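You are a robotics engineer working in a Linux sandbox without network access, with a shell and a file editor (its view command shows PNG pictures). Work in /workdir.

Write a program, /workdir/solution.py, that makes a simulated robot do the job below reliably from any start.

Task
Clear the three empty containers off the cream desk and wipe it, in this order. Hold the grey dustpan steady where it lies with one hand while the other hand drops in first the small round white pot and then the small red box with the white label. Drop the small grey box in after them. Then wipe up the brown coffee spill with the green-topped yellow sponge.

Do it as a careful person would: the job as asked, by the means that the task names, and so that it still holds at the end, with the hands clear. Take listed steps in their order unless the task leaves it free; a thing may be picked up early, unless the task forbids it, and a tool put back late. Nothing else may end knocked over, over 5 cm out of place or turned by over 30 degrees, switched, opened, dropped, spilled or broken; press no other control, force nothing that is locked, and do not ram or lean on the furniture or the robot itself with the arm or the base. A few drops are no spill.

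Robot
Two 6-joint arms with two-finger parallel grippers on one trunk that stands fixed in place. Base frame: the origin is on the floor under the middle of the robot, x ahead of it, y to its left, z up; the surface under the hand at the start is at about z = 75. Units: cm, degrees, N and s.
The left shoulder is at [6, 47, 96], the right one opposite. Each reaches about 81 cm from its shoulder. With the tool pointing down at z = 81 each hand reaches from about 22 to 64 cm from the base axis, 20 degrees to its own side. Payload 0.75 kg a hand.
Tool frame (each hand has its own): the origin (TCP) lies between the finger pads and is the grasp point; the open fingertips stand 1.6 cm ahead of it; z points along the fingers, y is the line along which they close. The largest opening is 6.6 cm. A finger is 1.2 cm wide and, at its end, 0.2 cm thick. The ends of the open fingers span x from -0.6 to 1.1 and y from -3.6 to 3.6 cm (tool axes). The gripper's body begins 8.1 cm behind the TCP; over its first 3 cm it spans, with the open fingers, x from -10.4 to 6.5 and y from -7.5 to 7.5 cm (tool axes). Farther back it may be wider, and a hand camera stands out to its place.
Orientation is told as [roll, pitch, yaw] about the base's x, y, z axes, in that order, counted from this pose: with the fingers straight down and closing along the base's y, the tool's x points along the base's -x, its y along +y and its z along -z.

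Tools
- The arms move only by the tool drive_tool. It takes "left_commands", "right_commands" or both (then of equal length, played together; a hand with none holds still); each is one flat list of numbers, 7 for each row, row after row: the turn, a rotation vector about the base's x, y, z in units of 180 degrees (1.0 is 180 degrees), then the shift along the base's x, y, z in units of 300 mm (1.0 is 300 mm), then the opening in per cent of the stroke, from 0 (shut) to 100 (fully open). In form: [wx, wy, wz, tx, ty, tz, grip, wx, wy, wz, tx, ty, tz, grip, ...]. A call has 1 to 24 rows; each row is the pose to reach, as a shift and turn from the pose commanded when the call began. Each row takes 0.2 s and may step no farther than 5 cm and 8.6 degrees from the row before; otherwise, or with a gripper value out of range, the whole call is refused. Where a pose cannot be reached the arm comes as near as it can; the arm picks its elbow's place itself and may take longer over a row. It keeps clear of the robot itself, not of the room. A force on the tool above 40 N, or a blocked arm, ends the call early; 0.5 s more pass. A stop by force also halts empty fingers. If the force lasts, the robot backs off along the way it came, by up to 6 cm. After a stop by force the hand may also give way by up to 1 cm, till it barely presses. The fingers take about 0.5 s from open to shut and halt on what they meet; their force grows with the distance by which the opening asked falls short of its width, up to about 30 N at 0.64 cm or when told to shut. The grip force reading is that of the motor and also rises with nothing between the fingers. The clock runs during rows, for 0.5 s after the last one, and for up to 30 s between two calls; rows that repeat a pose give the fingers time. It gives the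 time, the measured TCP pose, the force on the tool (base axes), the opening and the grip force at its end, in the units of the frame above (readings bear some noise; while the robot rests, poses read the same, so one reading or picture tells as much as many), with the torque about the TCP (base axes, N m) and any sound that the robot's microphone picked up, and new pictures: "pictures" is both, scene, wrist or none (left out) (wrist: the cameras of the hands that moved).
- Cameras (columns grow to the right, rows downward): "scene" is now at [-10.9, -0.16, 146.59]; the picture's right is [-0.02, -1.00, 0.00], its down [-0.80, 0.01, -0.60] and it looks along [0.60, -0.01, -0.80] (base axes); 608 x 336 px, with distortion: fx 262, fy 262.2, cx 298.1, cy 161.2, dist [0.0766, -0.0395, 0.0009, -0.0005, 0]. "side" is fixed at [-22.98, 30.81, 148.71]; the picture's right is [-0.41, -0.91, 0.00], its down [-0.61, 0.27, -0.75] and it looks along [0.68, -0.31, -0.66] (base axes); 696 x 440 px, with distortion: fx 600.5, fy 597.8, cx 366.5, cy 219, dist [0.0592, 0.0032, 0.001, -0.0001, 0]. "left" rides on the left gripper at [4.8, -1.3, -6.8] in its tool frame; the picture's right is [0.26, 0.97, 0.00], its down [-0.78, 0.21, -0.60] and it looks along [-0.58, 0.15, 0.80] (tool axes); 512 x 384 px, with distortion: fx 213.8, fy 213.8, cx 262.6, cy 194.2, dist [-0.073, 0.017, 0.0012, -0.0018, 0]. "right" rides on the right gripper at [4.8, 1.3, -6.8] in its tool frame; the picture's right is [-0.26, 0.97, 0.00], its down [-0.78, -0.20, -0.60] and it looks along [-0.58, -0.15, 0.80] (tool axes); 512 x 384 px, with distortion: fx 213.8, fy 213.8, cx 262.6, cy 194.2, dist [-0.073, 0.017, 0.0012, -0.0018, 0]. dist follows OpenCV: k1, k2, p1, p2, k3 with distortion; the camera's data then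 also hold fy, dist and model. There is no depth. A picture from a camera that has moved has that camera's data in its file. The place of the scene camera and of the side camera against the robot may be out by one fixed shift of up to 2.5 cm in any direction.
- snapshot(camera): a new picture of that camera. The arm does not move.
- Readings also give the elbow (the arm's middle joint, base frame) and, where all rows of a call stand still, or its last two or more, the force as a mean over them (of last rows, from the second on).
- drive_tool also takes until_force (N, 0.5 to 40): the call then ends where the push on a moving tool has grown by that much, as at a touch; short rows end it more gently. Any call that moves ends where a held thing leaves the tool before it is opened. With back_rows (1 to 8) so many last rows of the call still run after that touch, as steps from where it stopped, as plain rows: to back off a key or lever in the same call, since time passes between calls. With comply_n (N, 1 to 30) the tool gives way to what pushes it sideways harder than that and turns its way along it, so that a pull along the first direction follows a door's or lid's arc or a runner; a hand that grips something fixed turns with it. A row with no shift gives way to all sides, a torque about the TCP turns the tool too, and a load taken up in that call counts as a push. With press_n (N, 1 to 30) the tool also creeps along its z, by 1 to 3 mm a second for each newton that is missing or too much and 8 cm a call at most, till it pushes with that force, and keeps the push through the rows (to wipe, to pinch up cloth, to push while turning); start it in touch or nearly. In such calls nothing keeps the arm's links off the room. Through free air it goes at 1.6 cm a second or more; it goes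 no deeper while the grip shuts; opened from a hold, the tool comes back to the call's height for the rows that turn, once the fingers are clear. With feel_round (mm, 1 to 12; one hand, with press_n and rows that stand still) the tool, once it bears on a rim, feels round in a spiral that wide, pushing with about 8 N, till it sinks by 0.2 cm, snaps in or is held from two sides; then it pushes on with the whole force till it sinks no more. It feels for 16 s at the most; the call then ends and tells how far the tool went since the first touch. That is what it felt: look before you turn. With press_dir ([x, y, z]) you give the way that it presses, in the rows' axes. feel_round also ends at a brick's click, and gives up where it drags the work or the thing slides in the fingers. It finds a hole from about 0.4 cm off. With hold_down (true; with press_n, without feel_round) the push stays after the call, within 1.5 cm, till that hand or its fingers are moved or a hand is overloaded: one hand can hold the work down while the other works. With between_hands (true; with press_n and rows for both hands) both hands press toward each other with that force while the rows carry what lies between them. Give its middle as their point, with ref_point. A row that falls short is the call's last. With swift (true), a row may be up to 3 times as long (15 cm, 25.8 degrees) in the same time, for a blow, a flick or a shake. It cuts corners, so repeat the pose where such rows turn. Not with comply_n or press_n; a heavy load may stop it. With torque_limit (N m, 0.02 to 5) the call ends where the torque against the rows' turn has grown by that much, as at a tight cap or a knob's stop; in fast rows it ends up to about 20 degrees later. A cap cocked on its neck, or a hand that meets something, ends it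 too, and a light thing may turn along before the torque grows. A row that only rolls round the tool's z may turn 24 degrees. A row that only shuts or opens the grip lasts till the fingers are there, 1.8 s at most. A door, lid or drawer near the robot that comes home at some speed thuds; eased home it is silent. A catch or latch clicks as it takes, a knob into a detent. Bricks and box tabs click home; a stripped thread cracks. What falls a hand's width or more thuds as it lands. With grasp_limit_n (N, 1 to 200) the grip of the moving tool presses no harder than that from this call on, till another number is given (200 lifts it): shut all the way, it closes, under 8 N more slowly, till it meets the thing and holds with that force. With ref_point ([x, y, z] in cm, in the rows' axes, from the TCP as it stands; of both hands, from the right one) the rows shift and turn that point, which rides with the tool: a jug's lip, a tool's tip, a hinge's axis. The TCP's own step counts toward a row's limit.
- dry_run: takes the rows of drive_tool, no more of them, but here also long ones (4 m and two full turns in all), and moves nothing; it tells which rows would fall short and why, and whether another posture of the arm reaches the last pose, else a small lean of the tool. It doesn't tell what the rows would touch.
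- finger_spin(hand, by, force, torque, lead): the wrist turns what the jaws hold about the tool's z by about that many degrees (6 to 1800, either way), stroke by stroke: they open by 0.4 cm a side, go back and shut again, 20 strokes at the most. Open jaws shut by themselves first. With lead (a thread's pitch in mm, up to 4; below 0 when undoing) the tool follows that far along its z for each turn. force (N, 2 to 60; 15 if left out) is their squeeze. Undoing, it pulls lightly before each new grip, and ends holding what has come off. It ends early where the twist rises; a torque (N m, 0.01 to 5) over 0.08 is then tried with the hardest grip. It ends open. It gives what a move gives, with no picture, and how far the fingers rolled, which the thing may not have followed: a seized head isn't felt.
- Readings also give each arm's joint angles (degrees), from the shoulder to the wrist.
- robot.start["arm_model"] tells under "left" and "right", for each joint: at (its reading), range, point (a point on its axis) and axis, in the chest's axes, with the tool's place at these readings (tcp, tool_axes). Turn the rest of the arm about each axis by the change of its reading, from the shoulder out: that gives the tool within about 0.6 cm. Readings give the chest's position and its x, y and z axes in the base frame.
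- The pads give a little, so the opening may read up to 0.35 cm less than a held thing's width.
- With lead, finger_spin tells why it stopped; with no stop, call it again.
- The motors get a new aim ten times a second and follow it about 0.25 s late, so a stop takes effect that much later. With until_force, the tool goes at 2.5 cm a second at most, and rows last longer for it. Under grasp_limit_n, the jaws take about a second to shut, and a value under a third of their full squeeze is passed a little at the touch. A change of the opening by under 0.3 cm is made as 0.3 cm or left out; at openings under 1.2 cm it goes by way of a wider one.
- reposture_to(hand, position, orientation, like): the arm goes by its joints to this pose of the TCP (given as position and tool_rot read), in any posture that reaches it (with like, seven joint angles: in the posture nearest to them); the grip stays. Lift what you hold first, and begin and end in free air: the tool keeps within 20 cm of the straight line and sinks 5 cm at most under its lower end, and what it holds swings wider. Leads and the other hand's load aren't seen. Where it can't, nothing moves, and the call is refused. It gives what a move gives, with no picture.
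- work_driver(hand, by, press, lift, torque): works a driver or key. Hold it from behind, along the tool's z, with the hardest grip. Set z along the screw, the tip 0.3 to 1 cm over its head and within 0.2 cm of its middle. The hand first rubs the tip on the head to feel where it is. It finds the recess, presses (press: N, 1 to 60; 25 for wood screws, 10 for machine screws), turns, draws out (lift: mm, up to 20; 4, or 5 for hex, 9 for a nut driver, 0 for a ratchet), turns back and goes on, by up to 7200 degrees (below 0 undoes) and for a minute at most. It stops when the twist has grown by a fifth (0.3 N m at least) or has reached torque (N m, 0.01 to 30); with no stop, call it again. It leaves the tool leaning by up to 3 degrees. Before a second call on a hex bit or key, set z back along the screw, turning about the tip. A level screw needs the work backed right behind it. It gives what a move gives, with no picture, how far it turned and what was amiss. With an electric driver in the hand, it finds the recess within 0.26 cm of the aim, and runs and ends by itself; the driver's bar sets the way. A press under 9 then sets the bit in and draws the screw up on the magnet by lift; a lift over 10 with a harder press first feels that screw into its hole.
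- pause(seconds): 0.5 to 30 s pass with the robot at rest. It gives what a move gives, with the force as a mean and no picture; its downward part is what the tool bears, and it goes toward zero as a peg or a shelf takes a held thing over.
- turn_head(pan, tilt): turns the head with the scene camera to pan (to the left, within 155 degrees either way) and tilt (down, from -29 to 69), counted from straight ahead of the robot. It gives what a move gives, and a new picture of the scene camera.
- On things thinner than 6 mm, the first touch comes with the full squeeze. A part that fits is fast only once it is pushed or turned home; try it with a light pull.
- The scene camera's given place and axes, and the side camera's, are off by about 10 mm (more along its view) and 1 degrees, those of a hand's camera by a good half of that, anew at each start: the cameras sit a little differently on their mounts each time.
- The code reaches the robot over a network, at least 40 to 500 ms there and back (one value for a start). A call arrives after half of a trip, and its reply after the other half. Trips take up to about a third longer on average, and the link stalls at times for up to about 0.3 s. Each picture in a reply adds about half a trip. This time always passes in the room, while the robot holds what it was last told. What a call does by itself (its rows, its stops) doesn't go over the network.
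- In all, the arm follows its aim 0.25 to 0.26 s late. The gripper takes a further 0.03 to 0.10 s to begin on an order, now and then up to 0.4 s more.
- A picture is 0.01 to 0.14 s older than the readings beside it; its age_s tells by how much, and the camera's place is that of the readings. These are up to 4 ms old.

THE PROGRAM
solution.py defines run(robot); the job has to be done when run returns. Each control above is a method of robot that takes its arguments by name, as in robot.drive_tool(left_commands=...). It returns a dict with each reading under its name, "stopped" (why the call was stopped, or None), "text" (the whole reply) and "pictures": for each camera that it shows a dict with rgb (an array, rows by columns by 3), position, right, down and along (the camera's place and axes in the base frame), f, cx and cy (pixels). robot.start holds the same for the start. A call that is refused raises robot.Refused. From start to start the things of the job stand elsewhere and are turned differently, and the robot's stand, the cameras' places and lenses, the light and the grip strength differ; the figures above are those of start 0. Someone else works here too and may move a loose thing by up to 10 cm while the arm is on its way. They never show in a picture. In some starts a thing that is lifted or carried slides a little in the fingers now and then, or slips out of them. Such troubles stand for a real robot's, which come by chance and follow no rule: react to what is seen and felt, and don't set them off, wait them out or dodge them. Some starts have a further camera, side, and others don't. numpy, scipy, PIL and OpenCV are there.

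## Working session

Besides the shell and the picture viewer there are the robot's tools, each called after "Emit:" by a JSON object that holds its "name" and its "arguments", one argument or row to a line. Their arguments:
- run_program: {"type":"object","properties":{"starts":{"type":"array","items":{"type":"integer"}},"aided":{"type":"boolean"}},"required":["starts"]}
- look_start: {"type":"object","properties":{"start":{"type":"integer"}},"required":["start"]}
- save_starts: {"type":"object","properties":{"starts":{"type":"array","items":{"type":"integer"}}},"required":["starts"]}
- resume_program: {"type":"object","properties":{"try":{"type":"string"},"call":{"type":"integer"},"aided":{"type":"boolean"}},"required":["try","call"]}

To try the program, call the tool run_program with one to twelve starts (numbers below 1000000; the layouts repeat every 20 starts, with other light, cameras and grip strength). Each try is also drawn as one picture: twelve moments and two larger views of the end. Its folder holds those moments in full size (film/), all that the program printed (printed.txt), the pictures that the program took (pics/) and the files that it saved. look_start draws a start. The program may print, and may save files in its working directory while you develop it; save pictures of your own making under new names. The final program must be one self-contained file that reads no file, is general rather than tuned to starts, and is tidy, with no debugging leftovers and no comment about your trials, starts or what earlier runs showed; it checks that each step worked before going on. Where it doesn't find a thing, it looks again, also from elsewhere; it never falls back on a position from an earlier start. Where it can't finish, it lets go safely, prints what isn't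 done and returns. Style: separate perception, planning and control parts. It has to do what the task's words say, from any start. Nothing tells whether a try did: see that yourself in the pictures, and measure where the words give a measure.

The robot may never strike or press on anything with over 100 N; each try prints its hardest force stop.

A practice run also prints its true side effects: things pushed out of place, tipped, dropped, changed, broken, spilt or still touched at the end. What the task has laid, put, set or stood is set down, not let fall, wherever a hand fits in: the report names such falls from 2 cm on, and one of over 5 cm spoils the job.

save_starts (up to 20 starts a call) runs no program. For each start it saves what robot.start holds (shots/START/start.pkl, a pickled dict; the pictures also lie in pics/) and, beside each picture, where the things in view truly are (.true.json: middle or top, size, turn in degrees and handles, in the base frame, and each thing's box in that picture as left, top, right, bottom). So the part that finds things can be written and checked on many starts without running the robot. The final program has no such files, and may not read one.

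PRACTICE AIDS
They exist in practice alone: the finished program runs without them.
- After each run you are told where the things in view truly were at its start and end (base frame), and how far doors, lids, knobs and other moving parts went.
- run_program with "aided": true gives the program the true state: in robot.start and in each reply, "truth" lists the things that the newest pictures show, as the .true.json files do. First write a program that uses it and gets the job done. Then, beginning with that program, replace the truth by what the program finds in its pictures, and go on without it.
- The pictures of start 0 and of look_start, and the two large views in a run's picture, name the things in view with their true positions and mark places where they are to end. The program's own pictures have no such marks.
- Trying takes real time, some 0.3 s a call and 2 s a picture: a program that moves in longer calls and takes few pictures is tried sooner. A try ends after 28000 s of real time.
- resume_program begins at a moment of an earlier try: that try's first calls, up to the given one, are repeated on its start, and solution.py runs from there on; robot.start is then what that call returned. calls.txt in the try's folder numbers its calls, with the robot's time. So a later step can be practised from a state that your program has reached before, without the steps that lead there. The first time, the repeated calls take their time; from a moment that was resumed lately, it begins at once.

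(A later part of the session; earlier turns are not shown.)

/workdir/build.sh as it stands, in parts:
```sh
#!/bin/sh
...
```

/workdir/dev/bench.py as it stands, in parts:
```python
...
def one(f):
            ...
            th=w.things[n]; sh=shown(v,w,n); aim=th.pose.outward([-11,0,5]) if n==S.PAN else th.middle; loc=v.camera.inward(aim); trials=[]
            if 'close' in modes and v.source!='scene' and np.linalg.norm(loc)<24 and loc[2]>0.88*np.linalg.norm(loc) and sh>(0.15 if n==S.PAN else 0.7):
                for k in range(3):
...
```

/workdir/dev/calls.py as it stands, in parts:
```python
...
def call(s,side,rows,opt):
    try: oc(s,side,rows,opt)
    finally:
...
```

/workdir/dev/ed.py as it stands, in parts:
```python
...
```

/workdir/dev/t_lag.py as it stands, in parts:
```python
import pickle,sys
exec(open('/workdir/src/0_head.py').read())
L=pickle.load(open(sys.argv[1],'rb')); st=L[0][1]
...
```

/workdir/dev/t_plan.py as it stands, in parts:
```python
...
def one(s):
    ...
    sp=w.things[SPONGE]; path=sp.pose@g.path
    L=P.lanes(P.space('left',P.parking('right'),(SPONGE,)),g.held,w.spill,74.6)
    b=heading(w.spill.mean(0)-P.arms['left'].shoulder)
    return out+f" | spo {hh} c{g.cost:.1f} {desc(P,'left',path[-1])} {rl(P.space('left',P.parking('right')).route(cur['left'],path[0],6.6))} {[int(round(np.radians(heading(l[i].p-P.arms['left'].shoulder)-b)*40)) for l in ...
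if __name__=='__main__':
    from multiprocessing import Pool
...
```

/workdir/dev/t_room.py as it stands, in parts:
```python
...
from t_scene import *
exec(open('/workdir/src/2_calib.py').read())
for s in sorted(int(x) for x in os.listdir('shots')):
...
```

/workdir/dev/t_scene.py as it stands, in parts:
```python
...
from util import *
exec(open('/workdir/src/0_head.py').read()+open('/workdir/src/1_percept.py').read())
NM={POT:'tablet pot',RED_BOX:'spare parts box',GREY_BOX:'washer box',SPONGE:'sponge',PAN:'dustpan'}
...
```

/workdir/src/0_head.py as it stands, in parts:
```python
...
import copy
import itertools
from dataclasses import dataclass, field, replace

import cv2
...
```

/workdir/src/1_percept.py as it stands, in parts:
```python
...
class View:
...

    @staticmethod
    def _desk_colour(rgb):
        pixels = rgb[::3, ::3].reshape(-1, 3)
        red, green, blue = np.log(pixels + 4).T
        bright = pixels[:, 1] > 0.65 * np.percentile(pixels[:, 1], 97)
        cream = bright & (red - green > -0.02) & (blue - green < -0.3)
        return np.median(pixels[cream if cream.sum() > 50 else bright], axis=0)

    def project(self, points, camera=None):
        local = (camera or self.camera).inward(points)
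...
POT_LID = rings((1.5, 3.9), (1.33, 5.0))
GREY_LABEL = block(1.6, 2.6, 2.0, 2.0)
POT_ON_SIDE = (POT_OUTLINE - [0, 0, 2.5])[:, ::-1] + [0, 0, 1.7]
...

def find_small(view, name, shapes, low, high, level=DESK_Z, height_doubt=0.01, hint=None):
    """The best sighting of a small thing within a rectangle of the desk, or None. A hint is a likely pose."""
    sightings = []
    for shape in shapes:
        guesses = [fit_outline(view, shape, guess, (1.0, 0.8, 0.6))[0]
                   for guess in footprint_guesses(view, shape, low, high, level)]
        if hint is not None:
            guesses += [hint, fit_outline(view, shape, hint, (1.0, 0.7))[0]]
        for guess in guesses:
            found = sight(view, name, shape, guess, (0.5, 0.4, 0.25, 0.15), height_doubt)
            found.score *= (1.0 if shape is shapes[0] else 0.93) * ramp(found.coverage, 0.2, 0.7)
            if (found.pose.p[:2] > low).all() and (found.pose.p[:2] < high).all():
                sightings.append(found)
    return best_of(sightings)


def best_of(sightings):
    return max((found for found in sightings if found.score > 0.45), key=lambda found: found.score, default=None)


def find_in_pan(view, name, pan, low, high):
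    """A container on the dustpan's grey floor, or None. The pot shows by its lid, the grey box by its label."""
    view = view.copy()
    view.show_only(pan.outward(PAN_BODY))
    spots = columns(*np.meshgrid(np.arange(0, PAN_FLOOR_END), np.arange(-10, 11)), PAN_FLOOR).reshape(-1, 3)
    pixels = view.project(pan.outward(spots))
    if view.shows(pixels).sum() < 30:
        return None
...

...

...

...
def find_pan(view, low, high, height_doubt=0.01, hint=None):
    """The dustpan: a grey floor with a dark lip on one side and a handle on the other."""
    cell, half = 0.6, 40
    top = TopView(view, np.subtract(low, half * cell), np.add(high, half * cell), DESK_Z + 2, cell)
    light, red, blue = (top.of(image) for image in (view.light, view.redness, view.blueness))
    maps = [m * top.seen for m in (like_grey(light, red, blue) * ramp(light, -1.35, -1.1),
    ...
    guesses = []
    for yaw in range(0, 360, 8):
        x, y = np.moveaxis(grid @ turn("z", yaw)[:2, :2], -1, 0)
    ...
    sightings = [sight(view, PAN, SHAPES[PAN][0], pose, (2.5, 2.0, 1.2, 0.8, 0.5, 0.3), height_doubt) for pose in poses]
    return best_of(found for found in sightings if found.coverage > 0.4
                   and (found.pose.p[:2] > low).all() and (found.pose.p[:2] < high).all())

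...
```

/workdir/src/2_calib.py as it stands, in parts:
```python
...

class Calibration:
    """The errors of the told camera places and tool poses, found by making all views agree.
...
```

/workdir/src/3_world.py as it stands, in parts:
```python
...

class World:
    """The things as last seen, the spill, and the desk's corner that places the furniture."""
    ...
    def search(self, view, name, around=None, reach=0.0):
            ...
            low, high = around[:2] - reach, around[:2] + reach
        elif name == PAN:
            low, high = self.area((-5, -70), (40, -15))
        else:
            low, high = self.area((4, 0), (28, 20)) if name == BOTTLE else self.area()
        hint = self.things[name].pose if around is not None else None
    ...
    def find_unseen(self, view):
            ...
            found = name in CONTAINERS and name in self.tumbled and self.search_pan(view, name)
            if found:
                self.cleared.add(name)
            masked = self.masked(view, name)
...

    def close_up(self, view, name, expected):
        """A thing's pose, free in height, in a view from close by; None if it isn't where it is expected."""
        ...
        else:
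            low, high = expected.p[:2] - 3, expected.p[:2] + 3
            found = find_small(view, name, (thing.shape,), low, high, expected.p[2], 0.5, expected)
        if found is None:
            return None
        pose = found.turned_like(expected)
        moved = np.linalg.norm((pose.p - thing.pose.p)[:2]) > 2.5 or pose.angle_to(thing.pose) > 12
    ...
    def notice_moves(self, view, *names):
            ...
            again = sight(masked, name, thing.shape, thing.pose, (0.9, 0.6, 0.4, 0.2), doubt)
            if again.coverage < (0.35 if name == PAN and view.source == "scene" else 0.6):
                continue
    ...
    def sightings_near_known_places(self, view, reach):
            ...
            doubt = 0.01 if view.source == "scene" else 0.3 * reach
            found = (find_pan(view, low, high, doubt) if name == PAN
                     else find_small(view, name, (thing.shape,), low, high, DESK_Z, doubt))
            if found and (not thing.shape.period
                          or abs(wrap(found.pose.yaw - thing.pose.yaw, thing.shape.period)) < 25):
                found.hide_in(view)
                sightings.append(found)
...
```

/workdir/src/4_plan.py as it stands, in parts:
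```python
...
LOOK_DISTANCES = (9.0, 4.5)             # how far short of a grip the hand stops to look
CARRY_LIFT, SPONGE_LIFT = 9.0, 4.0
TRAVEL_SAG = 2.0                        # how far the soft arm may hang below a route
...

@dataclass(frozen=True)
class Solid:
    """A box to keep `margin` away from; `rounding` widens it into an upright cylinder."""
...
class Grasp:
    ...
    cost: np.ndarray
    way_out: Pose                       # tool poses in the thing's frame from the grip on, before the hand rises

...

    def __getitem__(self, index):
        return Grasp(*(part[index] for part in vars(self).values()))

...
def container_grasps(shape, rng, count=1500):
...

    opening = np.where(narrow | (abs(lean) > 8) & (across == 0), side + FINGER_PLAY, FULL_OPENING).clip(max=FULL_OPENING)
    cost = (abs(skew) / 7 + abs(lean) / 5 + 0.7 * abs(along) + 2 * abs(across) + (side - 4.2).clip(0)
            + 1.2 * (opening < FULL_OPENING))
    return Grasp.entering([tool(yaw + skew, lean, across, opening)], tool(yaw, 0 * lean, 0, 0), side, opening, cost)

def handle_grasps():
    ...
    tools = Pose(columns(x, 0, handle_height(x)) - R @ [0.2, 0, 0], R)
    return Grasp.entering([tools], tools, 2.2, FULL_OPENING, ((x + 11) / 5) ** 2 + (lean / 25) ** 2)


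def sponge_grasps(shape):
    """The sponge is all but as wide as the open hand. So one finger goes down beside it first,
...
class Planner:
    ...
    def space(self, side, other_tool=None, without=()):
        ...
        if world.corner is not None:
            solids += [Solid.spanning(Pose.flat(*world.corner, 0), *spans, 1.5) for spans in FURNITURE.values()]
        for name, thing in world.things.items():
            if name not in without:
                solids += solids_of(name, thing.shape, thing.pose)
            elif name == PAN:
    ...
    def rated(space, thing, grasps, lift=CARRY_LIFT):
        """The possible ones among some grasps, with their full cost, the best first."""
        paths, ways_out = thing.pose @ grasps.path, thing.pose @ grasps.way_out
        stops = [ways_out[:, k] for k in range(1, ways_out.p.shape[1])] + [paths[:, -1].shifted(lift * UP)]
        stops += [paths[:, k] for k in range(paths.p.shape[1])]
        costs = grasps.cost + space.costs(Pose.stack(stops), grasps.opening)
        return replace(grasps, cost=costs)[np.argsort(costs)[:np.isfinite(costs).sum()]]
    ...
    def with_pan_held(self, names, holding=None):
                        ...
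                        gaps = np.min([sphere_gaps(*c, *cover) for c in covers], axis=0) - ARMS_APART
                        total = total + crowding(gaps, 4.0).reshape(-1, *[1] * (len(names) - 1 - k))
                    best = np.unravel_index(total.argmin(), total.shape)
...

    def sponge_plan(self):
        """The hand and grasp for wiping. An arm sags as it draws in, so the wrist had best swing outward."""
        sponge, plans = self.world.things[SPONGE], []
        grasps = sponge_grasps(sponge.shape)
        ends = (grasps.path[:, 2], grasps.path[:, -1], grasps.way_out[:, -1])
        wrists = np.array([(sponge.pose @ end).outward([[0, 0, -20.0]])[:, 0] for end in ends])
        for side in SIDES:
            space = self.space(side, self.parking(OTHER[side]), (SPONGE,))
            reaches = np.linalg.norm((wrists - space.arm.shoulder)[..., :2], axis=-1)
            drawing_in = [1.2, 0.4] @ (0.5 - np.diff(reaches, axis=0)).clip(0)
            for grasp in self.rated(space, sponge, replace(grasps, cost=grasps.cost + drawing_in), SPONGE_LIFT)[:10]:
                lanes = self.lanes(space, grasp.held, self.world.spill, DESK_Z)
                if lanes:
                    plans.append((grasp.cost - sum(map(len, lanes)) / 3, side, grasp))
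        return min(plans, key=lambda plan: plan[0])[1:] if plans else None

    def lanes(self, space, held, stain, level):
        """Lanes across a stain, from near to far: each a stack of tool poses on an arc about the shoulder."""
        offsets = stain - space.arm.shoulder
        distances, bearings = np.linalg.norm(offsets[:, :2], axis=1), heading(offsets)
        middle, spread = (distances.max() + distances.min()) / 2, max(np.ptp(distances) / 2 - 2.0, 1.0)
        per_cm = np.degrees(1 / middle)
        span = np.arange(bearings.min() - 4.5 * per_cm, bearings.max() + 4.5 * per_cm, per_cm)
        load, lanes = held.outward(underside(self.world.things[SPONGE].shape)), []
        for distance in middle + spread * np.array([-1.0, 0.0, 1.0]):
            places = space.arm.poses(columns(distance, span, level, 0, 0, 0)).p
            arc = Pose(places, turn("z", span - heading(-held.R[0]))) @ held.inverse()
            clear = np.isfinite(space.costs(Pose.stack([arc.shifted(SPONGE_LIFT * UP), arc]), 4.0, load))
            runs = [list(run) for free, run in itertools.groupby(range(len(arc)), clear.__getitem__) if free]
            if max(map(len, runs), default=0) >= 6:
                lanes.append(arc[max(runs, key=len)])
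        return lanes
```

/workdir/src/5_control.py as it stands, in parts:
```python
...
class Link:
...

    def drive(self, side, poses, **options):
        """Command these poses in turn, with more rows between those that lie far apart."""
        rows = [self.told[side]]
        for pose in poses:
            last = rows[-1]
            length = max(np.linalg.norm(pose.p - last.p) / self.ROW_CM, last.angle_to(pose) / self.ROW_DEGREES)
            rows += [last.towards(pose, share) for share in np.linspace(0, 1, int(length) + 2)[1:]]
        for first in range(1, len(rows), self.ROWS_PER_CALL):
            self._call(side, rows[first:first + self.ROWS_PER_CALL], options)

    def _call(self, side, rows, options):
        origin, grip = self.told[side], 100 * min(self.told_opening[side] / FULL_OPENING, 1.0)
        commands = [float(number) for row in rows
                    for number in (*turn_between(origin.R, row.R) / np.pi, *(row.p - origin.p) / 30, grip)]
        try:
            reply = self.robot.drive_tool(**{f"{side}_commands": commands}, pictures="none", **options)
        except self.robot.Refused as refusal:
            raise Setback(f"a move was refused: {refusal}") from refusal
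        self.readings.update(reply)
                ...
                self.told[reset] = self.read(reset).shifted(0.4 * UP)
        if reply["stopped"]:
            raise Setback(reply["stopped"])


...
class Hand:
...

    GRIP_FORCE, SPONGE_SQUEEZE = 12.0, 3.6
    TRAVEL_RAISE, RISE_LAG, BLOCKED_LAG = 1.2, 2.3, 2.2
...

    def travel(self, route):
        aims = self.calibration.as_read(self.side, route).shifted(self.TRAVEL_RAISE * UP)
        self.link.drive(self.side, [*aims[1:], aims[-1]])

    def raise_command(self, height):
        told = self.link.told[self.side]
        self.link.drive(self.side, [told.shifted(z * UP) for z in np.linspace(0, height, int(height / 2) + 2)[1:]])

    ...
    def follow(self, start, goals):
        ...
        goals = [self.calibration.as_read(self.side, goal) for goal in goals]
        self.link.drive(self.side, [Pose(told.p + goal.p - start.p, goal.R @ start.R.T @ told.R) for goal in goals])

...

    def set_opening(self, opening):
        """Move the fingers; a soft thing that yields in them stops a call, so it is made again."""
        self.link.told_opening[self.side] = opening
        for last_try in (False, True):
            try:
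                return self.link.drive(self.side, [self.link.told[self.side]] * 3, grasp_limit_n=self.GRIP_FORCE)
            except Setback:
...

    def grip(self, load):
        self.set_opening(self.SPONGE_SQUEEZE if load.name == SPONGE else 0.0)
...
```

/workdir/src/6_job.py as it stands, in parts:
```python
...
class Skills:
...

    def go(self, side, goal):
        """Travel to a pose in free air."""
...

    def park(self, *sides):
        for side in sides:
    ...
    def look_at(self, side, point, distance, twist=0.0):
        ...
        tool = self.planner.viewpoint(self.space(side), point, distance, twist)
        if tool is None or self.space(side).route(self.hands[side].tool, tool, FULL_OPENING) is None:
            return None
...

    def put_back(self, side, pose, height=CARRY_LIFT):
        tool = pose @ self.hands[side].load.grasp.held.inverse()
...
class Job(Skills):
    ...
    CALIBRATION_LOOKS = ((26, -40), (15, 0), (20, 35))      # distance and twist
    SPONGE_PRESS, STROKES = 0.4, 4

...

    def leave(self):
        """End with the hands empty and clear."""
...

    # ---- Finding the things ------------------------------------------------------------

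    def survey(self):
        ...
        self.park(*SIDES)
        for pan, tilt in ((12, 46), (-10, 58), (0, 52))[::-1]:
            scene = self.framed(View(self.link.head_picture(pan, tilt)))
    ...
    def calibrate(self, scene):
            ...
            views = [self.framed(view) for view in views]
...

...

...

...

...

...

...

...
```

```bash
cd /workdir && cat > dev/e7.py <<'E'
from ed import *
sub('0_head.py',("import itertools\n","import itertools\nimport re\n"))
# ---- planning
sub('4_plan.py',("CARRY_LIFT, SPONGE_LIFT = 9.0, 4.0","CARRY_LIFT, SPONGE_LIFT = 9.0, 3.5"))
between('4_plan.py','    way_out: Pose ','    def __getitem__(self, index):\n        return Grasp','''
    @staticmethod
    def entering(tools, squared, width, opening, cost, back=None):
        """Grips reached along a line; by default it runs between the vertical and the fingers' direction."""
        back = unit(UP - tools.R[..., 2]) if back is None else back
        path = Pose.stack([tools.shifted(distance * back) for distance in (*LOOK_DISTANCES, 0.0)])
        return Grasp(path, squared.inverse(), *columns(width, opening, cost).T)

''')
sub('4_plan.py',
("""    opening = np.where(narrow | (abs(lean) > 8) & (across == 0), side + FINGER_PLAY, FULL_OPENING).clip(max=FULL_OPENING)
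""","""    narrow |= (abs(lean) > 8) & (across == 0)
    opening = np.where(narrow, np.minimum(side + FINGER_PLAY, FULL_OPENING), FULL_OPENING)
"""),
("Grasp.entering([tool(yaw + skew, lean, across, opening)],","Grasp.entering(tool(yaw + skew, lean, across, opening),"),
("Grasp.entering([tools], tools, 2.2","Grasp.entering(tools, tools, 2.2"))
between('4_plan.py','def sponge_grasps','@dataclass(frozen=True)\nclass Transfer','''def sponge_grasps(shape, bite=2.6):
    """The sponge is as wide as the open hand, so it is pinched at a corner, which enters the fingers aslant."""
    length, width, _ = shape.size
    quarter, tilt = np.array(list(itertools.product(range(4), (0, 8, 16, 25, 35)))).T
    outward = turn("z", 45 + 90 * quarter)[..., 0]
    tips = np.sign(outward) * [length / 2, width / 2, 0] - bite * outward + 0.7 * UP
    R = tool_axes(heading(-outward), tilt)
    tools = Pose(tips - R @ [0.25, 0, TIP_AHEAD], R)
    return Grasp.entering(tools, tools, 2 * bite, FULL_OPENING, tilt / 20, unit(UP + 0.6 * outward))


''')
between('4_plan.py','        paths, ways_out = thing.pose','        costs = grasps.cost + space.costs','''        paths = thing.pose @ grasps.path
        stops = [paths[:, -1].shifted(lift * UP), *(paths[:, k] for k in range(paths.p.shape[1]))]
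''')
sub('4_plan.py',
("""for spans in FURNITURE.values()]
""","""for spans in FURNITURE.values()]
            if BOTTLE not in world.things:
                solids.append(Solid.spanning(Pose.flat(*world.corner, 0), *zip(*BOTTLE_AREA), (0, 24), 0.0))
"""),
("""                        total = total + crowding(gaps, 4.0)""","""                        if late and k == 0:
                            hover = self.arms[holder].spheres(pan.pose @ hold.path[0], FULL_OPENING)
                            gaps = np.minimum(gaps, sphere_gaps(*releasing[0][1], *hover) - ARMS_APART)
                        total = total + crowding(gaps, 4.0)"""))
between('4_plan.py','    def sponge_plan',None,'''    def sponge_plan(self):
        """The hand and the grasp for wiping, or None."""
        sponge, plans = self.world.things[SPONGE], []
        for side in SIDES:
            space = self.space(side, self.parking(OTHER[side]), (SPONGE,))
            for grasp in self.rated(space, sponge, sponge_grasps(sponge.shape), SPONGE_LIFT):
                strokes = self.strokes(space, grasp.held, self.world.spill, DESK_Z)
                if strokes:
                    plans.append((grasp.cost - len(strokes) / 8, side, grasp))
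        return min(plans, key=lambda plan: plan[0])[1:] if plans else None

    def strokes(self, space, held, stain, level):
        """Tool poses that rub to and fro over a stain, on three arcs about the shoulder from near to far.

        The sponge presses hardest between its middle and the fingers, so that is the part that follows the arcs.
        """
        offsets = stain - space.arm.shoulder
        distances, bearings = np.linalg.norm(offsets[:, :2], axis=1), heading(offsets)
        middle, spread = (distances.max() + distances.min()) / 2, max(np.ptp(distances) / 2 - 1.5, 1.0)
        per_cm = np.degrees(1 / middle)
        span = np.arange(bearings.min() - 4.5 * per_cm, bearings.max() + 4.5 * per_cm, per_cm)
        tool = held.inverse().shifted(held.inverse().p * [-0.5, -0.5, 0])
        load, strokes = held.outward(underside(self.world.things[SPONGE].shape)), []
        for distance in middle + spread * np.array([-1.0, 0.0, 1.0]):
            places = space.arm.poses(columns(distance, span, level, 0, 0, 0)).p
            arc = Pose(places, turn("z", span - heading(-held.R[0]))) @ tool
            clear = np.isfinite(space.costs(Pose.stack([arc.shifted(SPONGE_LIFT * UP), arc]), 4.0, load))
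            runs = [list(run) for free, run in itertools.groupby(range(len(arc)), clear.__getitem__) if free]
            lane = max(runs, key=len, default=[])
            if len(lane) >= 6:
                turns = [lane[k] for k in (len(lane) // 2, 0, -1, 0, -1, len(lane) // 2)]
                for start, end in zip(turns, turns[1:]):
                    strokes += arc[np.linspace(start, end, abs(end - start) // 2 + 2).round().astype(int)]
        return strokes
''')
# ---- control
between('5_control.py','    def drive(self, side, poses','    def _call','''    def drive(self, side, poses, **options):
        """Command these poses in turn, with more rows between those that lie far apart.

        Returns why the robot stopped, or None, and the poses that are still to go.
        """
        rows, last = [], self.told[side]
        for pose in poses:
            length = max(np.linalg.norm(pose.p - last.p) / self.ROW_CM, last.angle_to(pose) / self.ROW_DEGREES)
            rows += [last.towards(pose, share) for share in np.linspace(0, 1, int(length) + 2)[1:]]
            last = pose
        for first in range(0, len(rows), self.ROWS_PER_CALL):
            stopped = self._call(side, rows[first:first + self.ROWS_PER_CALL], options)
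            if stopped:
                row = re.search(r"row (\\d+)", stopped)
                return stopped, rows[first + (int(row[1]) if row else 0):] or rows[-1:]
        return None, []

''')
sub('5_control.py',
("""        if reply["stopped"]:
            raise Setback(reply["stopped"])
""","""        return reply["stopped"]
"""),
("SPONGE_SQUEEZE = 12.0, 3.6","SPONGE_SQUEEZE, RESTARTS = 12.0, 1.7, 10"),
("""    def travel(self, route):""",'''    def drive(self, poses, **options):
        """A soft thing that shifts in the fingers may stop a move; the move goes on unless the load is gone."""
        for _ in range(self.RESTARTS):
            stopped, poses = self.link.drive(self.side, poses, **options)
            if not stopped:
                return
            self.check_grip()
            if "left the tool" not in stopped:
                break
        raise Setback(stopped)

    def travel(self, route):'''),
("self.link.drive(self.side, [*aims[1:], aims[-1]])","self.drive([*aims[1:], aims[-1]])"),
("self.link.drive(self.side, [told.shifted(z","self.drive([told.shifted(z"),
("self.link.drive(self.side, [Pose(told.p","self.drive([Pose(told.p"))
between('5_control.py','    def set_opening','    def grip(','''    def set_opening(self, opening):
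        if opening != self.link.told_opening[self.side]:
            self.link.told_opening[self.side] = opening
            self.drive([self.link.told[self.side]] * 3, grasp_limit_n=self.GRIP_FORCE)

''')
# ---- job
between('6_job.py','    def go(self','    def park(','''    def route(self, side, goal):
        hand = self.hands[side]
        rim = hand.load and hand.load.grasp.held.outward(underside(self.world.things[hand.load.name].shape))
        return self.space(side).route(hand.tool, goal, hand.opening, rim)

    def go(self, side, goal):
        """Travel to a pose in free air; if need be, the other hand makes room first."""
        route, other = self.route(side, goal), OTHER[side]
        if route is None and self.hands[other].load is None:
            retreat = self.route(other, self.planner.parking(other))
            if retreat is not None:
                self.hands[other].travel(retreat)
                route = self.route(side, goal)
        if route is None:
            raise Setback(f"the {side} hand has no clear way")
        self.hands[side].travel(route)
        self.hands[side].check_grip()

''')
sub('6_job.py',("self.space(side).route(self.hands[side].tool, tool, FULL_OPENING) is None","self.route(side, tool) is None"),
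("((12, 46), (-10, 58), (0, 52))[::-1]","((0, 52), (-10, 58), (12, 46))"),
("    SPONGE_PRESS, STROKES = 0.4, 4","    SPONGE_PRESS = 0.4"))
between('6_job.py','    def close_up(self','    def put_back','''    def check_pan(self):
        """Make sure with the head camera that the dustpan still lies where it did."""
        before = self.world.things[PAN].pose
        self.world.notice_moves(self.view("scene"), PAN)
        now = self.world.things[PAN].pose
        if PAN in self.world.unseen or np.linalg.norm(now.p - before.p) > 1.0 or now.angle_to(before) > 5:
            raise Setback("the dustpan is not where it was")
        return now

    def close_up(self, side, name, expected):
        """A thing's pose as a hand near to it sees it, which takes up what is left of that hand's error.

        The dustpan is too large to be seen from so close by.
        """
        if name == PAN:
            return self.check_pan()
        view = self.view(side)
        found = self.world.close_up(view, name, expected)
        if found is None:
            self.world.unseen.add(name)
            self.world.update(view)
            raise Setback(f"the {name} is not where it was")
        return found

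    # ---- Gripping ----------------------------------------------------------------------

    def take(self, side, name, grasp):
        """Bring a hand round a thing, looking twice on the way, and grip it."""
        hand, pose, (far, near, grip) = self.hands[side], self.world.things[name].pose, grasp.path
        self.go(side, pose @ far)
        pose = self.close_up(side, name, pose)
        hand.descend(pose @ far, pose @ near, early_touch=1.0)
        pose = self.close_up(side, name, pose)
        hand.set_opening(grasp.opening)
        hand.descend(pose @ near, pose @ grip)
        hand.grip(Load(name, grasp, pose))

    def set_down(self, side, tool, height, early_touch=1.5):
        """From this height over a tool pose, lower the load, let it go and draw back."""
        hand = self.hands[side]
        hand.descend(tool.shifted(height * UP), tool, early_touch)
        hand.check_grip()
        self.withdraw(side)

    def withdraw(self, side):
        """Let go and rise. The sponge springs back to the fingers' width, so it is left the way it was entered."""
        hand = self.hands[side]
        load = hand.load
        resting = hand.tool @ load.grasp.held
        hand.let_go()
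        if load.name == SPONGE:
            hand.follow(hand.tool, [resting @ load.grasp.path[1]])
        hand.rise(CARRY_LIFT)
        hand.set_opening(FULL_OPENING)

''')
between('6_job.py','    def leave(self','    # ---- Finding the things','''    def unload(self):
        """Set down whatever is still carried, right where it is."""
        for side, hand in self.hands.items():
            if hand.load is not None and hand.load.name != PAN:
                height = (hand.tool @ hand.load.grasp.held).p[2] - DESK_Z
                self.set_down(side, hand.tool.shifted(-height * UP), height, early_touch=height)

    def leave(self):
        """End with the hands empty and clear."""
        for action in 2 * [self.recover, self.unload, self.release_pan, lambda: self.park(*SIDES)]:
            try:
                action()
            except Setback as setback:
                print(f"Setback: {setback}.")

''')
between('6_job.py','    def locate(self','    # ---- The containers','''    def look_for(self, *names):
        """Look from more and more places until it is known where these things are; returns those still missing."""
        known = [self.world.things[name].pose.p for name in names[-1:] if name in self.world.things]
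        for view in self.views_of(*known):
            self.world.update(view)
            if self.world.unseen.isdisjoint(names):
                break
        return sorted(self.world.unseen.intersection(names))

    def locate(self, *names):
        missing = self.look_for(*names)
        if missing:
            raise Stuck(f"the {' and the '.join(missing)} can't be found")

''')
between('6_job.py','        if self.holder() is None:\n            world.notice','    # ---- The spill','''        if self.holder() is None:
            self.check_pan()
        self.hands[other].check_grip()
        self.set_down(picker, plan.transfer.release(pan), CARRY_LIFT)
        world.lose(name, (pan @ plan.transfer.spot).p)
        world.update(self.view(picker))
        if name in world.unseen and self.look_for(name):
            print(f"The {name} was let go in the dustpan and is nowhere else, but it can't be made out there.")
            world.unseen.discard(name)
            world.cleared.add(name)
        if name not in world.cleared:
            raise Setback(f"the {name} has missed the dustpan")

''')
between('6_job.py','    def scrub','    def sponge_is_home','''    def scrub(self, side, stain):
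        hand = self.hands[side]
        level = hand.load.origin.p[2] - self.SPONGE_PRESS
        strokes = self.planner.strokes(self.space(side), hand.load.grasp.held, stain, level)
        if not strokes:
            raise Setback("the sponge can't be brought to the stain")
        above = strokes[0].shifted(SPONGE_LIFT * UP)
        self.go(side, above)
        hand.descend(above, strokes[0], early_touch=1.0)
        hand.follow(strokes[0], strokes)
        hand.rise(SPONGE_LIFT)
        hand.check_grip()

''')
sub('6_job.py',("""            sightings = [s for view in views for s in world.sightings_near_known_places(view, reach)]
""","""            sightings = agreeing([s for view in views for s in world.sightings_near_known_places(view, reach)])
"""))
# ---- world
sub('3_world.py',
("""class World:""","""BOTTLE_AREA = ((4, 0), (28, 20))        # the strip of the next table that lies beside the desk


class World:"""),
("self.area((4, 0), (28, 20)) if","self.area(*BOTTLE_AREA) if"),
("""            if found and (not thing.shape.period
                          or abs(wrap(found.pose.yaw - thing.pose.yaw, thing.shape.period)) < 25):
""","""            if found:
"""),
("""find_pan(view, low, high, doubt) if name == PAN""","""find_pan(view, low, high, doubt, thing.pose) if name == PAN"""),
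("(0.35 if name == PAN and view.source","(0.3 if name == PAN and view.source"))
between('3_world.py','        if name == PAN:\n            found = best_of','        if found is None:\n            return None\n        pose','''        low, high = expected.p[:2] - 3, expected.p[:2] + 3
        found = find_small(view, name, (thing.shape,), low, high, expected.p[2], 0.5, expected)
''')
sub('2_calib.py',("""class Calibration:""",'''def agreeing(sightings):
    """For each thing, the sightings that agree on its turn, as decided by the clearest ones."""
    def alike(a, b):
        return a.name == b.name and a.turned_like(b.pose).angle_to(b.pose) < 25

    def support(sighting):
        return sum(s.score * s.coverage * s.view.scale_at(s.pose.p) for s in sightings if alike(s, sighting))

    leaders = {s.name: s for s in sorted(sightings, key=support)}
    return [s for s in sightings if alike(s, leaders[s.name])]


class Calibration:'''))
sub('1_percept.py',
('''    """The dustpan: a grey floor with a dark lip on one side and a handle on the other."""''',
 '''    """The dustpan: a grey floor with a dark lip on one side and a handle on the other.

    Part of it looks much the same turned round, so without a hint most of it has to be in view.
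    """'''),
("    for yaw in range(0, 360, 8):","    for yaw in range(0, 360, 8) if hint is None else hint.yaw + np.arange(-64, 65, 8):"),
("found.coverage > 0.4\n","found.coverage > (0.7 if hint is None else 0.4)\n"))
E
cd dev && python e7.py && cd .. && sed -i 's/try: oc(s,side,rows,opt)/try: return oc(s,side,rows,opt)/' dev/calls.py && python - <<'E'
s=open('/workdir/dev/t_plan.py').read()
i=s.index("    L=P.lanes("); j=s.index("if __name__")
s=s[:i]+'''    L=P.strokes(P.space(hh,P.parking(OTHER[hh]),(SPONGE,)),g.held,w.spill,74.6)
    r2=P.space(hh,P.parking(OTHER[hh]),(SPONGE,)).route(path[-1].shifted(SPONGE_LIFT*UP),L[0].shifted(SPONGE_LIFT*UP),2,g.held.outward(underside(sp.shape)))
    return out+f" | spo {hh} c{g.cost:.1f} {desc(P,hh,path[-1])} {rl(P.space(hh,P.parking(OTHER[hh])).route(cur[hh],path[0],6.6))} n{len(L)} {rl(r2)} z{r2 and round(r2.p[:,2].max()-path[-1].p[2],1)}"
'''+s[j:]
open('/workdir/dev/t_plan.py','w').write(s)
E
./build.sh; export OMP_NUM_THREADS=1 OPENBLAS_NUM_THREADS=1; python dev/t_plan.py > /tmp/plan.txt 2>&1; grep -o -E "^[0-9]+ hold.*|spo .*|.*!!!.*|Trace.*|.*Error.*" /tmp/plan.txt | paste - - | cut -c1-170
```

```text
0 hold right [ 36 -36  15   0] x-14 c0.8 total 15  r12	spo left c1.3 [ 44 -14   0   0] 16 n102 6 z3.5
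1 hold right [25  1 15 12] x-14 c1.4 total 22  r11	spo left c0.4 [ 53 -40   0   0] 17 n102 10 z3.5
3 hold right [ 59 -47   0  12] x-12 c1.0 total 8  r16	spo left c0.1 [52  2  0  0] 16 n102 7 z3.5
4 hold right [ 39 -78  15  12] x-11 c2.2 total 24  r17	spo left c2.5 [ 47 -81   0   0] 31 n101 17 z3.5
5 hold right [ 51 -48  15  12] x-12 c1.0 total 18  r13	spo left c0.2 [ 54 -25   0   0] 17 n101 8 z3.5
6 hold left [66 55 45  0] x-8 c5.6 total 33  r20	spo left c0.7 [49 44  0  0] 11 n97 10 z3.5
7 hold right [ 40 -70  29  14] x-11 c2.3 total 30  r16	   gre r c5.8+3.8 [70 28 39 -7] op6.6 -> [ 49 -41  36   0] [ 9.  -4.2  1. ] 19 15 t2 | spo left c1.7 [ 48 -10   0  
8 hold left [ 63 -26  30   0] x-14 c1.2 total 38 LATE r18	   gre r c5.2+3.9 [ 69 -32  37   0] op6.6 -> [ 40 -35  35   0] [8.9 3.6 0.9] 14 13 t1 | spo left c2.2 [ 51 -65  
9 hold right [ 56 -21   0  12] x-12 c0.6 total 17  r15	spo left c0.3 [ 50 -32   0   0] 16 n105 8 z3.5
10 hold left [ 69  76  11 -41] x-14 c7.4 total 19  r20	spo left c0.2 [56 24  0  0] 18 n97 8 z3.5
11 hold right [ 61 -44  15  12] x-15 c1.6 total 16  r21	spo left c0.5 [50 44  0  0] 12 n102 10 z3.5
12 hold right [ 59 -36  15  12] x-15 c1.9 total 19  r16	spo left c1.2 [54 67  0  0] 15 n105 15 z3.5
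13 hold right [ 40  87 -12 -12] x-12 c3.3 total 38  r19	spo left c0.1 [47 -2  0  0] 12 n101 7 z3.5
14 hold left [ 73 -89  -9  41] x-12 c12.1 total 29  r22	spo left c0.7 [50  7  0  0] 10 n97 7 z3.5
15 hold right [ 57 -55   0   0] x-12 c0.9 total 13  r16	spo left c1.2 [57 60  0  0] 12 n102 13 z3.5
16 hold right [ 42 -48  45   0] x-11 c2.9 total 20  r12	spo left c0.2 [47 25  0  0] 11 n102 7 z3.5
17 hold right [ 58 -12   0  12] x-12 c0.6 total 21  r16	spo left c2.3 [52 85  0  0] 17 n105 18 z3.5
18 hold right [ 42 -65  15  12] x-14 c2.0 total 12  r16	spo left c1.4 [45 71  0  0] 11 n102 16 z3.5
19 hold right [ 34 -70  15  12] x-14 c2.8 total 31  r16	spo left c0.2 [54 13  0  0] 20 n97 8 z3.5
```

```bash
cd /workdir && export OMP_NUM_THREADS=1 OPENBLAS_NUM_THREADS=1; sed -i "s/if 'close' in modes and v.source!='scene'/if 'close' in modes and n!=S.PAN and v.source!='scene'/" dev/bench.py && python dev/bench.py close search
```

```text
close   grey box   {'ok': 42, 'none': 0, 'WRONG': 0} err 0.43 0.82
close   red box    {'ok': 27, 'none': 0, 'WRONG': 0} err 0.41 0.64
close   sponge     {'ok': 21, 'none': 0, 'WRONG': 0} err 0.41 0.51
close   white pot  {'ok': 30, 'none': 3, 'WRONG': 0} err 0.42 0.85
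s_hand  dustpan    {'ok': 11, 'none': 11, 'WRONG': 0} err 0.33 1.34
s_hand  grey box   {'ok': 32, 'none': 0, 'WRONG': 4} err 0.45 0.94
s_hand  red box    {'ok': 15, 'none': 0, 'WRONG': 0} err 0.37 0.64
s_hand  sponge     {'ok': 22, 'none': 1, 'WRONG': 0} err 0.45 1.00
s_hand  white pot  {'ok': 23, 'none': 1, 'WRONG': 0} err 0.37 1.30
s_scene dustpan    {'ok': 44, 'none': 2, 'WRONG': 3} err 0.21 0.78
s_scene grey box   {'ok': 7, 'none': 4, 'WRONG': 0} err 0.42 0.83
s_scene red box    {'ok': 29, 'none': 0, 'WRONG': 0} err 0.10 0.50
s_scene sponge     {'ok': 25, 'none': 0, 'WRONG': 0} err 0.33 0.67
s_scene white pot  {'ok': 17, 'none': 0, 'WRONG': 0} err 0.32 0.37
29 bad 17 s
```

View /workdir/view/bad.png

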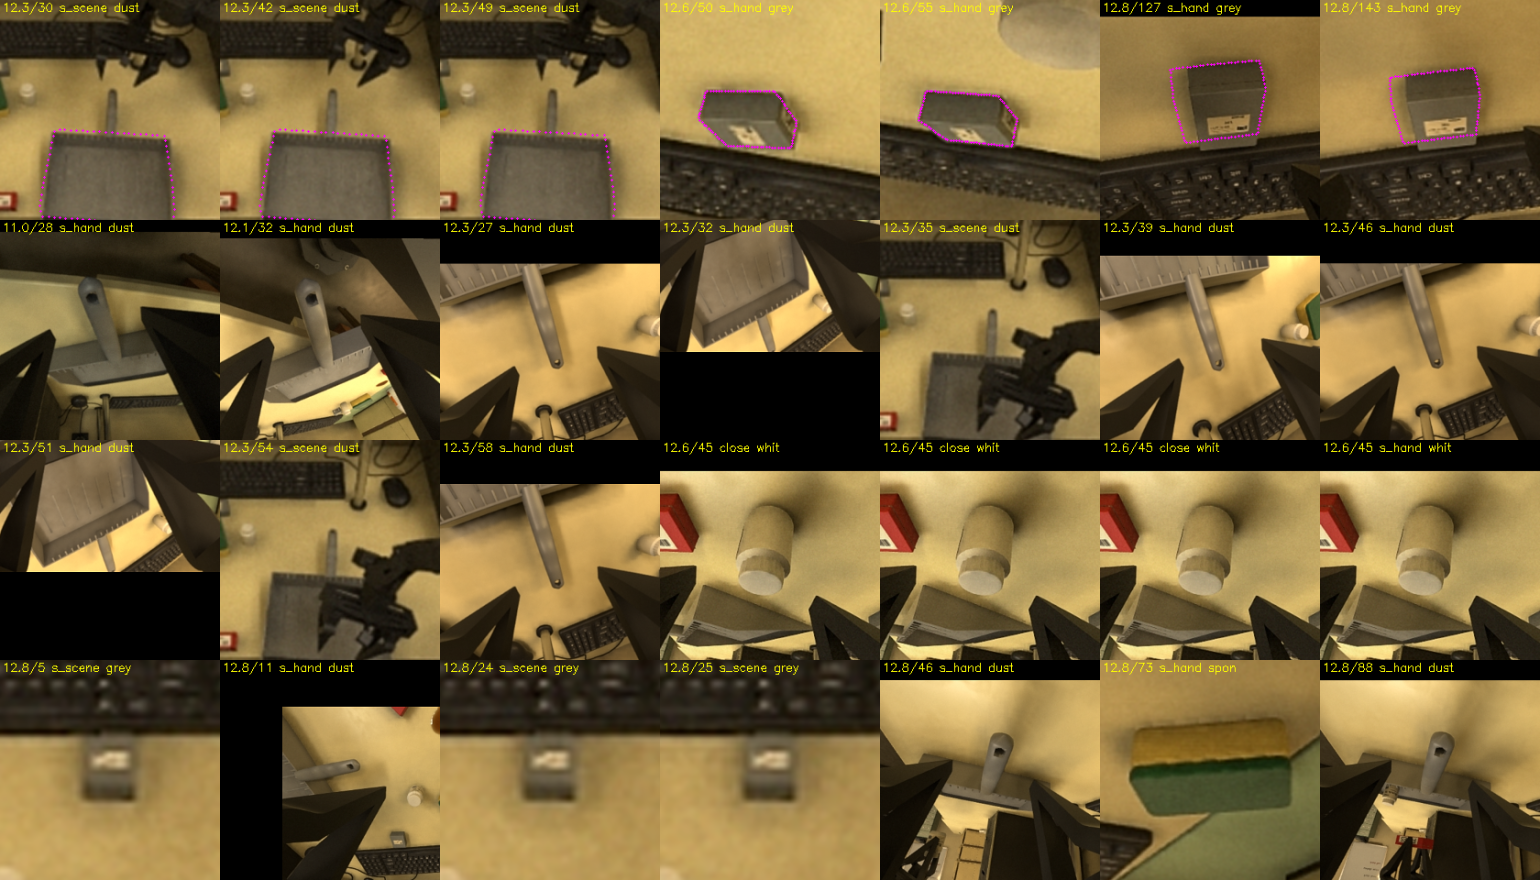

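```bash
cd /workdir && cat > dev/e8.py <<'E'
from ed import *
between('1_percept.py','def find_small','def find_in_pan','''def find_small(view, name, shapes, low, high, level=DESK_Z, height_doubt=0.01, hint=None):
    """The best sighting of a small thing within a rectangle of the desk, or None. A hint is a likely pose."""
    def settle(shape, guess, *rough_reaches):
        guess = fit_outline(view, shape, guess, rough_reaches)[0]
        found = sight(view, name, shape, guess, (0.5, 0.4, 0.25, 0.15), height_doubt)
        inside = (found.pose.p[:2] > low).all() and (found.pose.p[:2] < high).all()
        found.score *= inside * (1.0 if shape is shapes[0] else 0.93) * ramp(found.coverage, 0.2, 0.7)
        return found

    sightings = []
    for shape in shapes:
        own = [settle(shape, guess, 1.0, 0.8, 0.6) for guess in footprint_guesses(view, shape, low, high, level)]
        if hint is not None:
            own += [settle(shape, hint), settle(shape, hint, 1.0, 0.7)]
        nearly = best_of(own, 0.25)
        if nearly and shape.period:
            own += [settle(shape, Pose.flat(*nearly.pose.outward([x, y, 0])[:2], nearly.pose.yaw + yaw, level), 0.7)
                    for x, y, yaw in itertools.product((-0.6, 0.6), (-0.6, 0.6), (0, 90))]
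        sightings += own
    return best_of(sightings)


def best_of(sightings, least=0.45):
    return max((found for found in sightings if found.score > least), key=lambda found: found.score, default=None)


''')
sub('1_percept.py',("GREY_LABEL = block","POT_TOP = rings((1.33, 5.0))\nGREY_LABEL = block"))
sub('3_world.py',("""        found = find_small(view, name, (thing.shape,), low, high, expected.p[2], 0.5, expected)
""","""        found = find_small(view, name, (thing.shape,), low, high, expected.p[2], 0.5, expected)
        if found is None and thing.shape is SHAPES[POT][0]:     # its sides can take on the desk's colour
            top = replace(thing.shape, parts=(POT_TOP,))
            found = find_small(view, name, (top,), low, high, expected.p[2], 0.2, expected)
"""))
E
cd dev && python e8.py && cd .. && export OMP_NUM_THREADS=1 OPENBLAS_NUM_THREADS=1; python dev/bench.py close search grey white red sponge; cat dev/t_scene.py | head -60
```

```text
close   grey box   {'ok': 42, 'none': 0, 'WRONG': 0} err 0.43 0.82
close   red box    {'ok': 27, 'none': 0, 'WRONG': 0} err 0.41 0.64
close   sponge     {'ok': 21, 'none': 0, 'WRONG': 0} err 0.41 0.51
close   white pot  {'ok': 33, 'none': 0, 'WRONG': 0} err 0.41 0.85
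s_hand  grey box   {'ok': 34, 'none': 0, 'WRONG': 2} err 0.48 0.99
s_hand  red box    {'ok': 15, 'none': 0, 'WRONG': 0} err 0.41 0.64
s_hand  sponge     {'ok': 22, 'none': 1, 'WRONG': 0} err 0.45 1.00
s_hand  white pot  {'ok': 23, 'none': 1, 'WRONG': 0} err 0.37 1.30
s_scene grey box   {'ok': 7, 'none': 4, 'WRONG': 0} err 0.42 0.84
s_scene red box    {'ok': 29, 'none': 0, 'WRONG': 0} err 0.10 0.50
s_scene sponge     {'ok': 25, 'none': 0, 'WRONG': 0} err 0.33 0.67
s_scene white pot  {'ok': 17, 'none': 0, 'WRONG': 0} err 0.32 0.37
8 bad 20 s
import sys,time; sys.path.insert(0,'/workdir/dev')
from util import *
exec(open('/workdir/src/0_head.py').read()+open('/workdir/src/1_percept.py').read())
NM={POT:'tablet pot',RED_BOX:'spare parts box',GREY_BOX:'washer box',SPONGE:'sponge',PAN:'dustpan'}
def truthpose(t):
    if 'size' in t: return Pose.flat(*t['centre'][:2],t['yaw']+(90 if t['name']=='washer box' else 0))
    c=np.array(t['corners'])[:,:2]; e=max([c[1]-c[0],c[2]-c[1]],key=np.linalg.norm)
    return Pose.flat(*t['centre'][:2],heading(e))
def alltruth(T):
    o={}
    for c in T:
        for n,t in T[c].items():
            if t['centre'][2]<100 or n!='spare parts box': o[n]=t
    return o
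def draw(im,s,f=1,col=(255,0,255)):
    for u in outline(s.view,s.shape,s.pose)[1]:
        if abs(u).max()<3000: cv2.circle(im,(int((u[0]+.5)*f),int((u[1]+.5)*f)),1 if f>1 else 0,col,-1)
if __name__=='__main__':
  ids=sorted(int(x) for x in os.listdir('shots')); cam=sys.argv[1]
  for s in ids:
    d,T=load(s); A=alltruth(T); o=offs(T)
    if cam not in d['pictures']: continue
    p=refine(d['pictures'][cam],T[cam])[0] if cam in('scene','side') else d['pictures'][cam]
    v=View(p); line=f'{s:3d}'; t0=time.time()
    for n in (PAN,RED_BOX,SPONGE,GREY_BOX,POT):
        f=find_pan(v,(25,-35),(55,5)) if n==PAN else find_small(v,n,SHAPES[n][:1],o+[25,-5],o+[68,35])
        if f is None: line+=f' | {n[:5]} none'+' '*22; continue
        for part in f.shape.parts: v.hide(f.pose.outward(part))
        if NM[n] not in A: line+=' | ?'; continue
        t=truthpose(A[NM[n]]); e=f.pose.p-t.p
        line+=f' | {n[:5]} {e[0]:5.1f} {e[1]:5.1f} {wrap(f.pose.yaw-t.yaw,f.shape.period or 1e-9):4.0f} s{f.score:.2f} c{getattr(f,"match",f.coverage):.1f}'
    print(line,round(time.time()-t0,1))
```

```bash
cd /workdir && cat > dev/t_flip.py <<'E'
import sys; sys.path.insert(0,'/workdir/dev')
from bench import *
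ob=S.best_of; C=[]
def bo(s,*a):
    s=list(s); C[:]=s; return ob(s,*a)
S.best_of=bo
for f in sorted(glob.glob('/workdir/data/*.pkl')):
    if sys.argv[1:] and not any(os.path.basename(f).startswith(r+'.') for r in sys.argv[1:]): continue
    k=0
    for d in pickle.load(open(f,'rb')):
        if d['corner'] is None or d['source']!='scene': continue
        v,w=world(d); th=w.things[S.PAN]; k+=1
        if k>3: break
        w.search(v,S.PAN)
        print(d['run'],d['call'],round(float(th.pose.yaw)),' '.join(f'{S.wrap(c.pose.yaw-th.pose.yaw):+.0f}:{c.score:.2f}/{c.coverage:.2f}' for c in sorted(C,key=lambda c:-c.score)))
E
export OMP_NUM_THREADS=1 OPENBLAS_NUM_THREADS=1; python dev/t_flip.py
```

```text
11.0 5 22 +0:0.82/1.00 -56:0.49/1.00 -171:0.45/1.00 +64:0.26/1.00
11.0 20 22 +0:0.83/1.00 -56:0.50/1.00 -170:0.45/1.00 +62:0.28/1.00
11.0 21 22 +0:0.82/1.00 -56:0.49/1.00 -171:0.46/1.00 +64:0.28/1.00
12.1 5 47 -0:0.83/1.00 +134:0.37/1.00 +69:0.31/1.00 +81:0.25/1.00
12.1 24 47 -0:0.83/1.00 +69:0.30/1.00 +131:0.26/1.00 +82:0.25/1.00
12.1 25 47 -0:0.83/1.00 +130:0.40/1.00 +71:0.27/1.00 +82:0.24/1.00
12.3 5 176 -0:0.78/1.00 -180:0.64/1.00 -32:0.22/1.00
12.3 24 176 -0:0.77/1.00 -180:0.65/1.00 -98:0.23/1.00 -49:0.03/1.00
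12.3 25 176 -0:0.78/1.00 -180:0.65/1.00 -36:0.20/1.00
12.6 5 -12 +0:0.80/1.00 +59:0.33/1.00 -59:0.31/1.00
12.6 24 -12 -0:0.81/1.00 +180:0.53/1.00 -59:0.37/1.00 +59:0.33/1.00
12.6 25 -12 +0:0.81/1.00 +180:0.41/1.00 -58:0.35/1.00 +59:0.33/1.00
12.8 5 -86 -0:0.82/1.00 +58:0.45/1.00 -179:0.40/1.00
12.8 24 -86 -0:0.81/1.00 +54:0.46/1.00 -180:0.43/1.00
12.8 25 -86 -0:0.80/1.00 +57:0.48/1.00 -179:0.42/1.00
```

```bash
cd /workdir && python - <<'E'
import sys; sys.path.insert(0,'dev')
from ed import *
sub('1_percept.py',("""    return best_of(found for found in sightings if found.coverage > (0.7 if hint is None else 0.4)
                   and (found.pose.p[:2] > low).all() and (found.pose.p[:2] < high).all())
""","""    least_score, least_coverage = (0.55, 0.7) if hint is None else (0.45, 0.4)
    return best_of((found for found in sightings if found.coverage > least_coverage
                    and (found.pose.p[:2] > low).all() and (found.pose.p[:2] < high).all()), least_score)
"""))
E
./build.sh; export OMP_NUM_THREADS=1 OPENBLAS_NUM_THREADS=1; python dev/rp.py 12.3 | cut -c1-200 | tail -12
```

```text
[23] BA 1.4s white e+0.5,-0.2,+0.0,+0 | grey  e+0.7,-0.2,+0.0,-1 | spong e+0.5,-0.1,+0.0,-0 | red b e+0.2,+0.0,+0.0,-0 | dustp e+0.2,-0.3,+0.0,-0
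    5du:0.12 5re:0.07 5sp:0.08 5gr:0.18 5wh:0.17 7sp:0.03 7gr:0.05 7wh:0.07 9sp:0.02 9wh:0.08 11sp:0.03 11gr:0.05 11wh:0.14 13du:0.02 13wh:0.10 16du:0.04 16re:0.02 16gr:0.10 16wh:0.14 18du:0.04 18wh:0
    scene [-0.9 -0.7  2. ] [ 0.3  0.  -0.2]
    left [ 0.  0. -0.] [-0.9 -0.2 -0.2] [0.3 0.1 0.1] [-1.  -0.2 -0.2]
    right [ 0.1 -0.1  0.2] [ 0.1 -0.4  3. ] [-0.5 -0.7 -0.1] [-1.1  0.9  0.1]
[23] BA 1.4s white e+0.4,-0.2,+0.0,+0 | grey  e+0.6,-0.2,+0.0,-1 | spong e+0.5,-0.1,+0.0,-0 | red b e+0.2,+0.1,+0.0,-0 | dustp e+0.1,-0.2,+0.0,-0
    5du:0.11 5re:0.08 5sp:0.08 5gr:0.19 5wh:0.18 7sp:0.02 7gr:0.05 7wh:0.05 9sp:0.02 9wh:0.05 11sp:0.03 11gr:0.05 11wh:0.18 13du:0.03 13wh:0.07 16du:0.04 16re:0.03 16gr:0.10 16wh:0.11 18du:0.04 18wh:0
    scene [-1.  -0.7  2.1] [ 0.3 -0.  -0.2]
    left [ 0.1 -0.   0. ] [-0.9 -0.4 -0.1] [0.2 0.1 0.1] [-1.1 -0.3 -0.2]
    right [ 0.1 -0.   0.1] [ 0.1 -0.4  3. ] [-0.5 -0.6 -0.1] [-1.   0.9  0.1]
END diverged at 27: snapshot ['camera'] vs snapshot ['camera']
cpu 14
```

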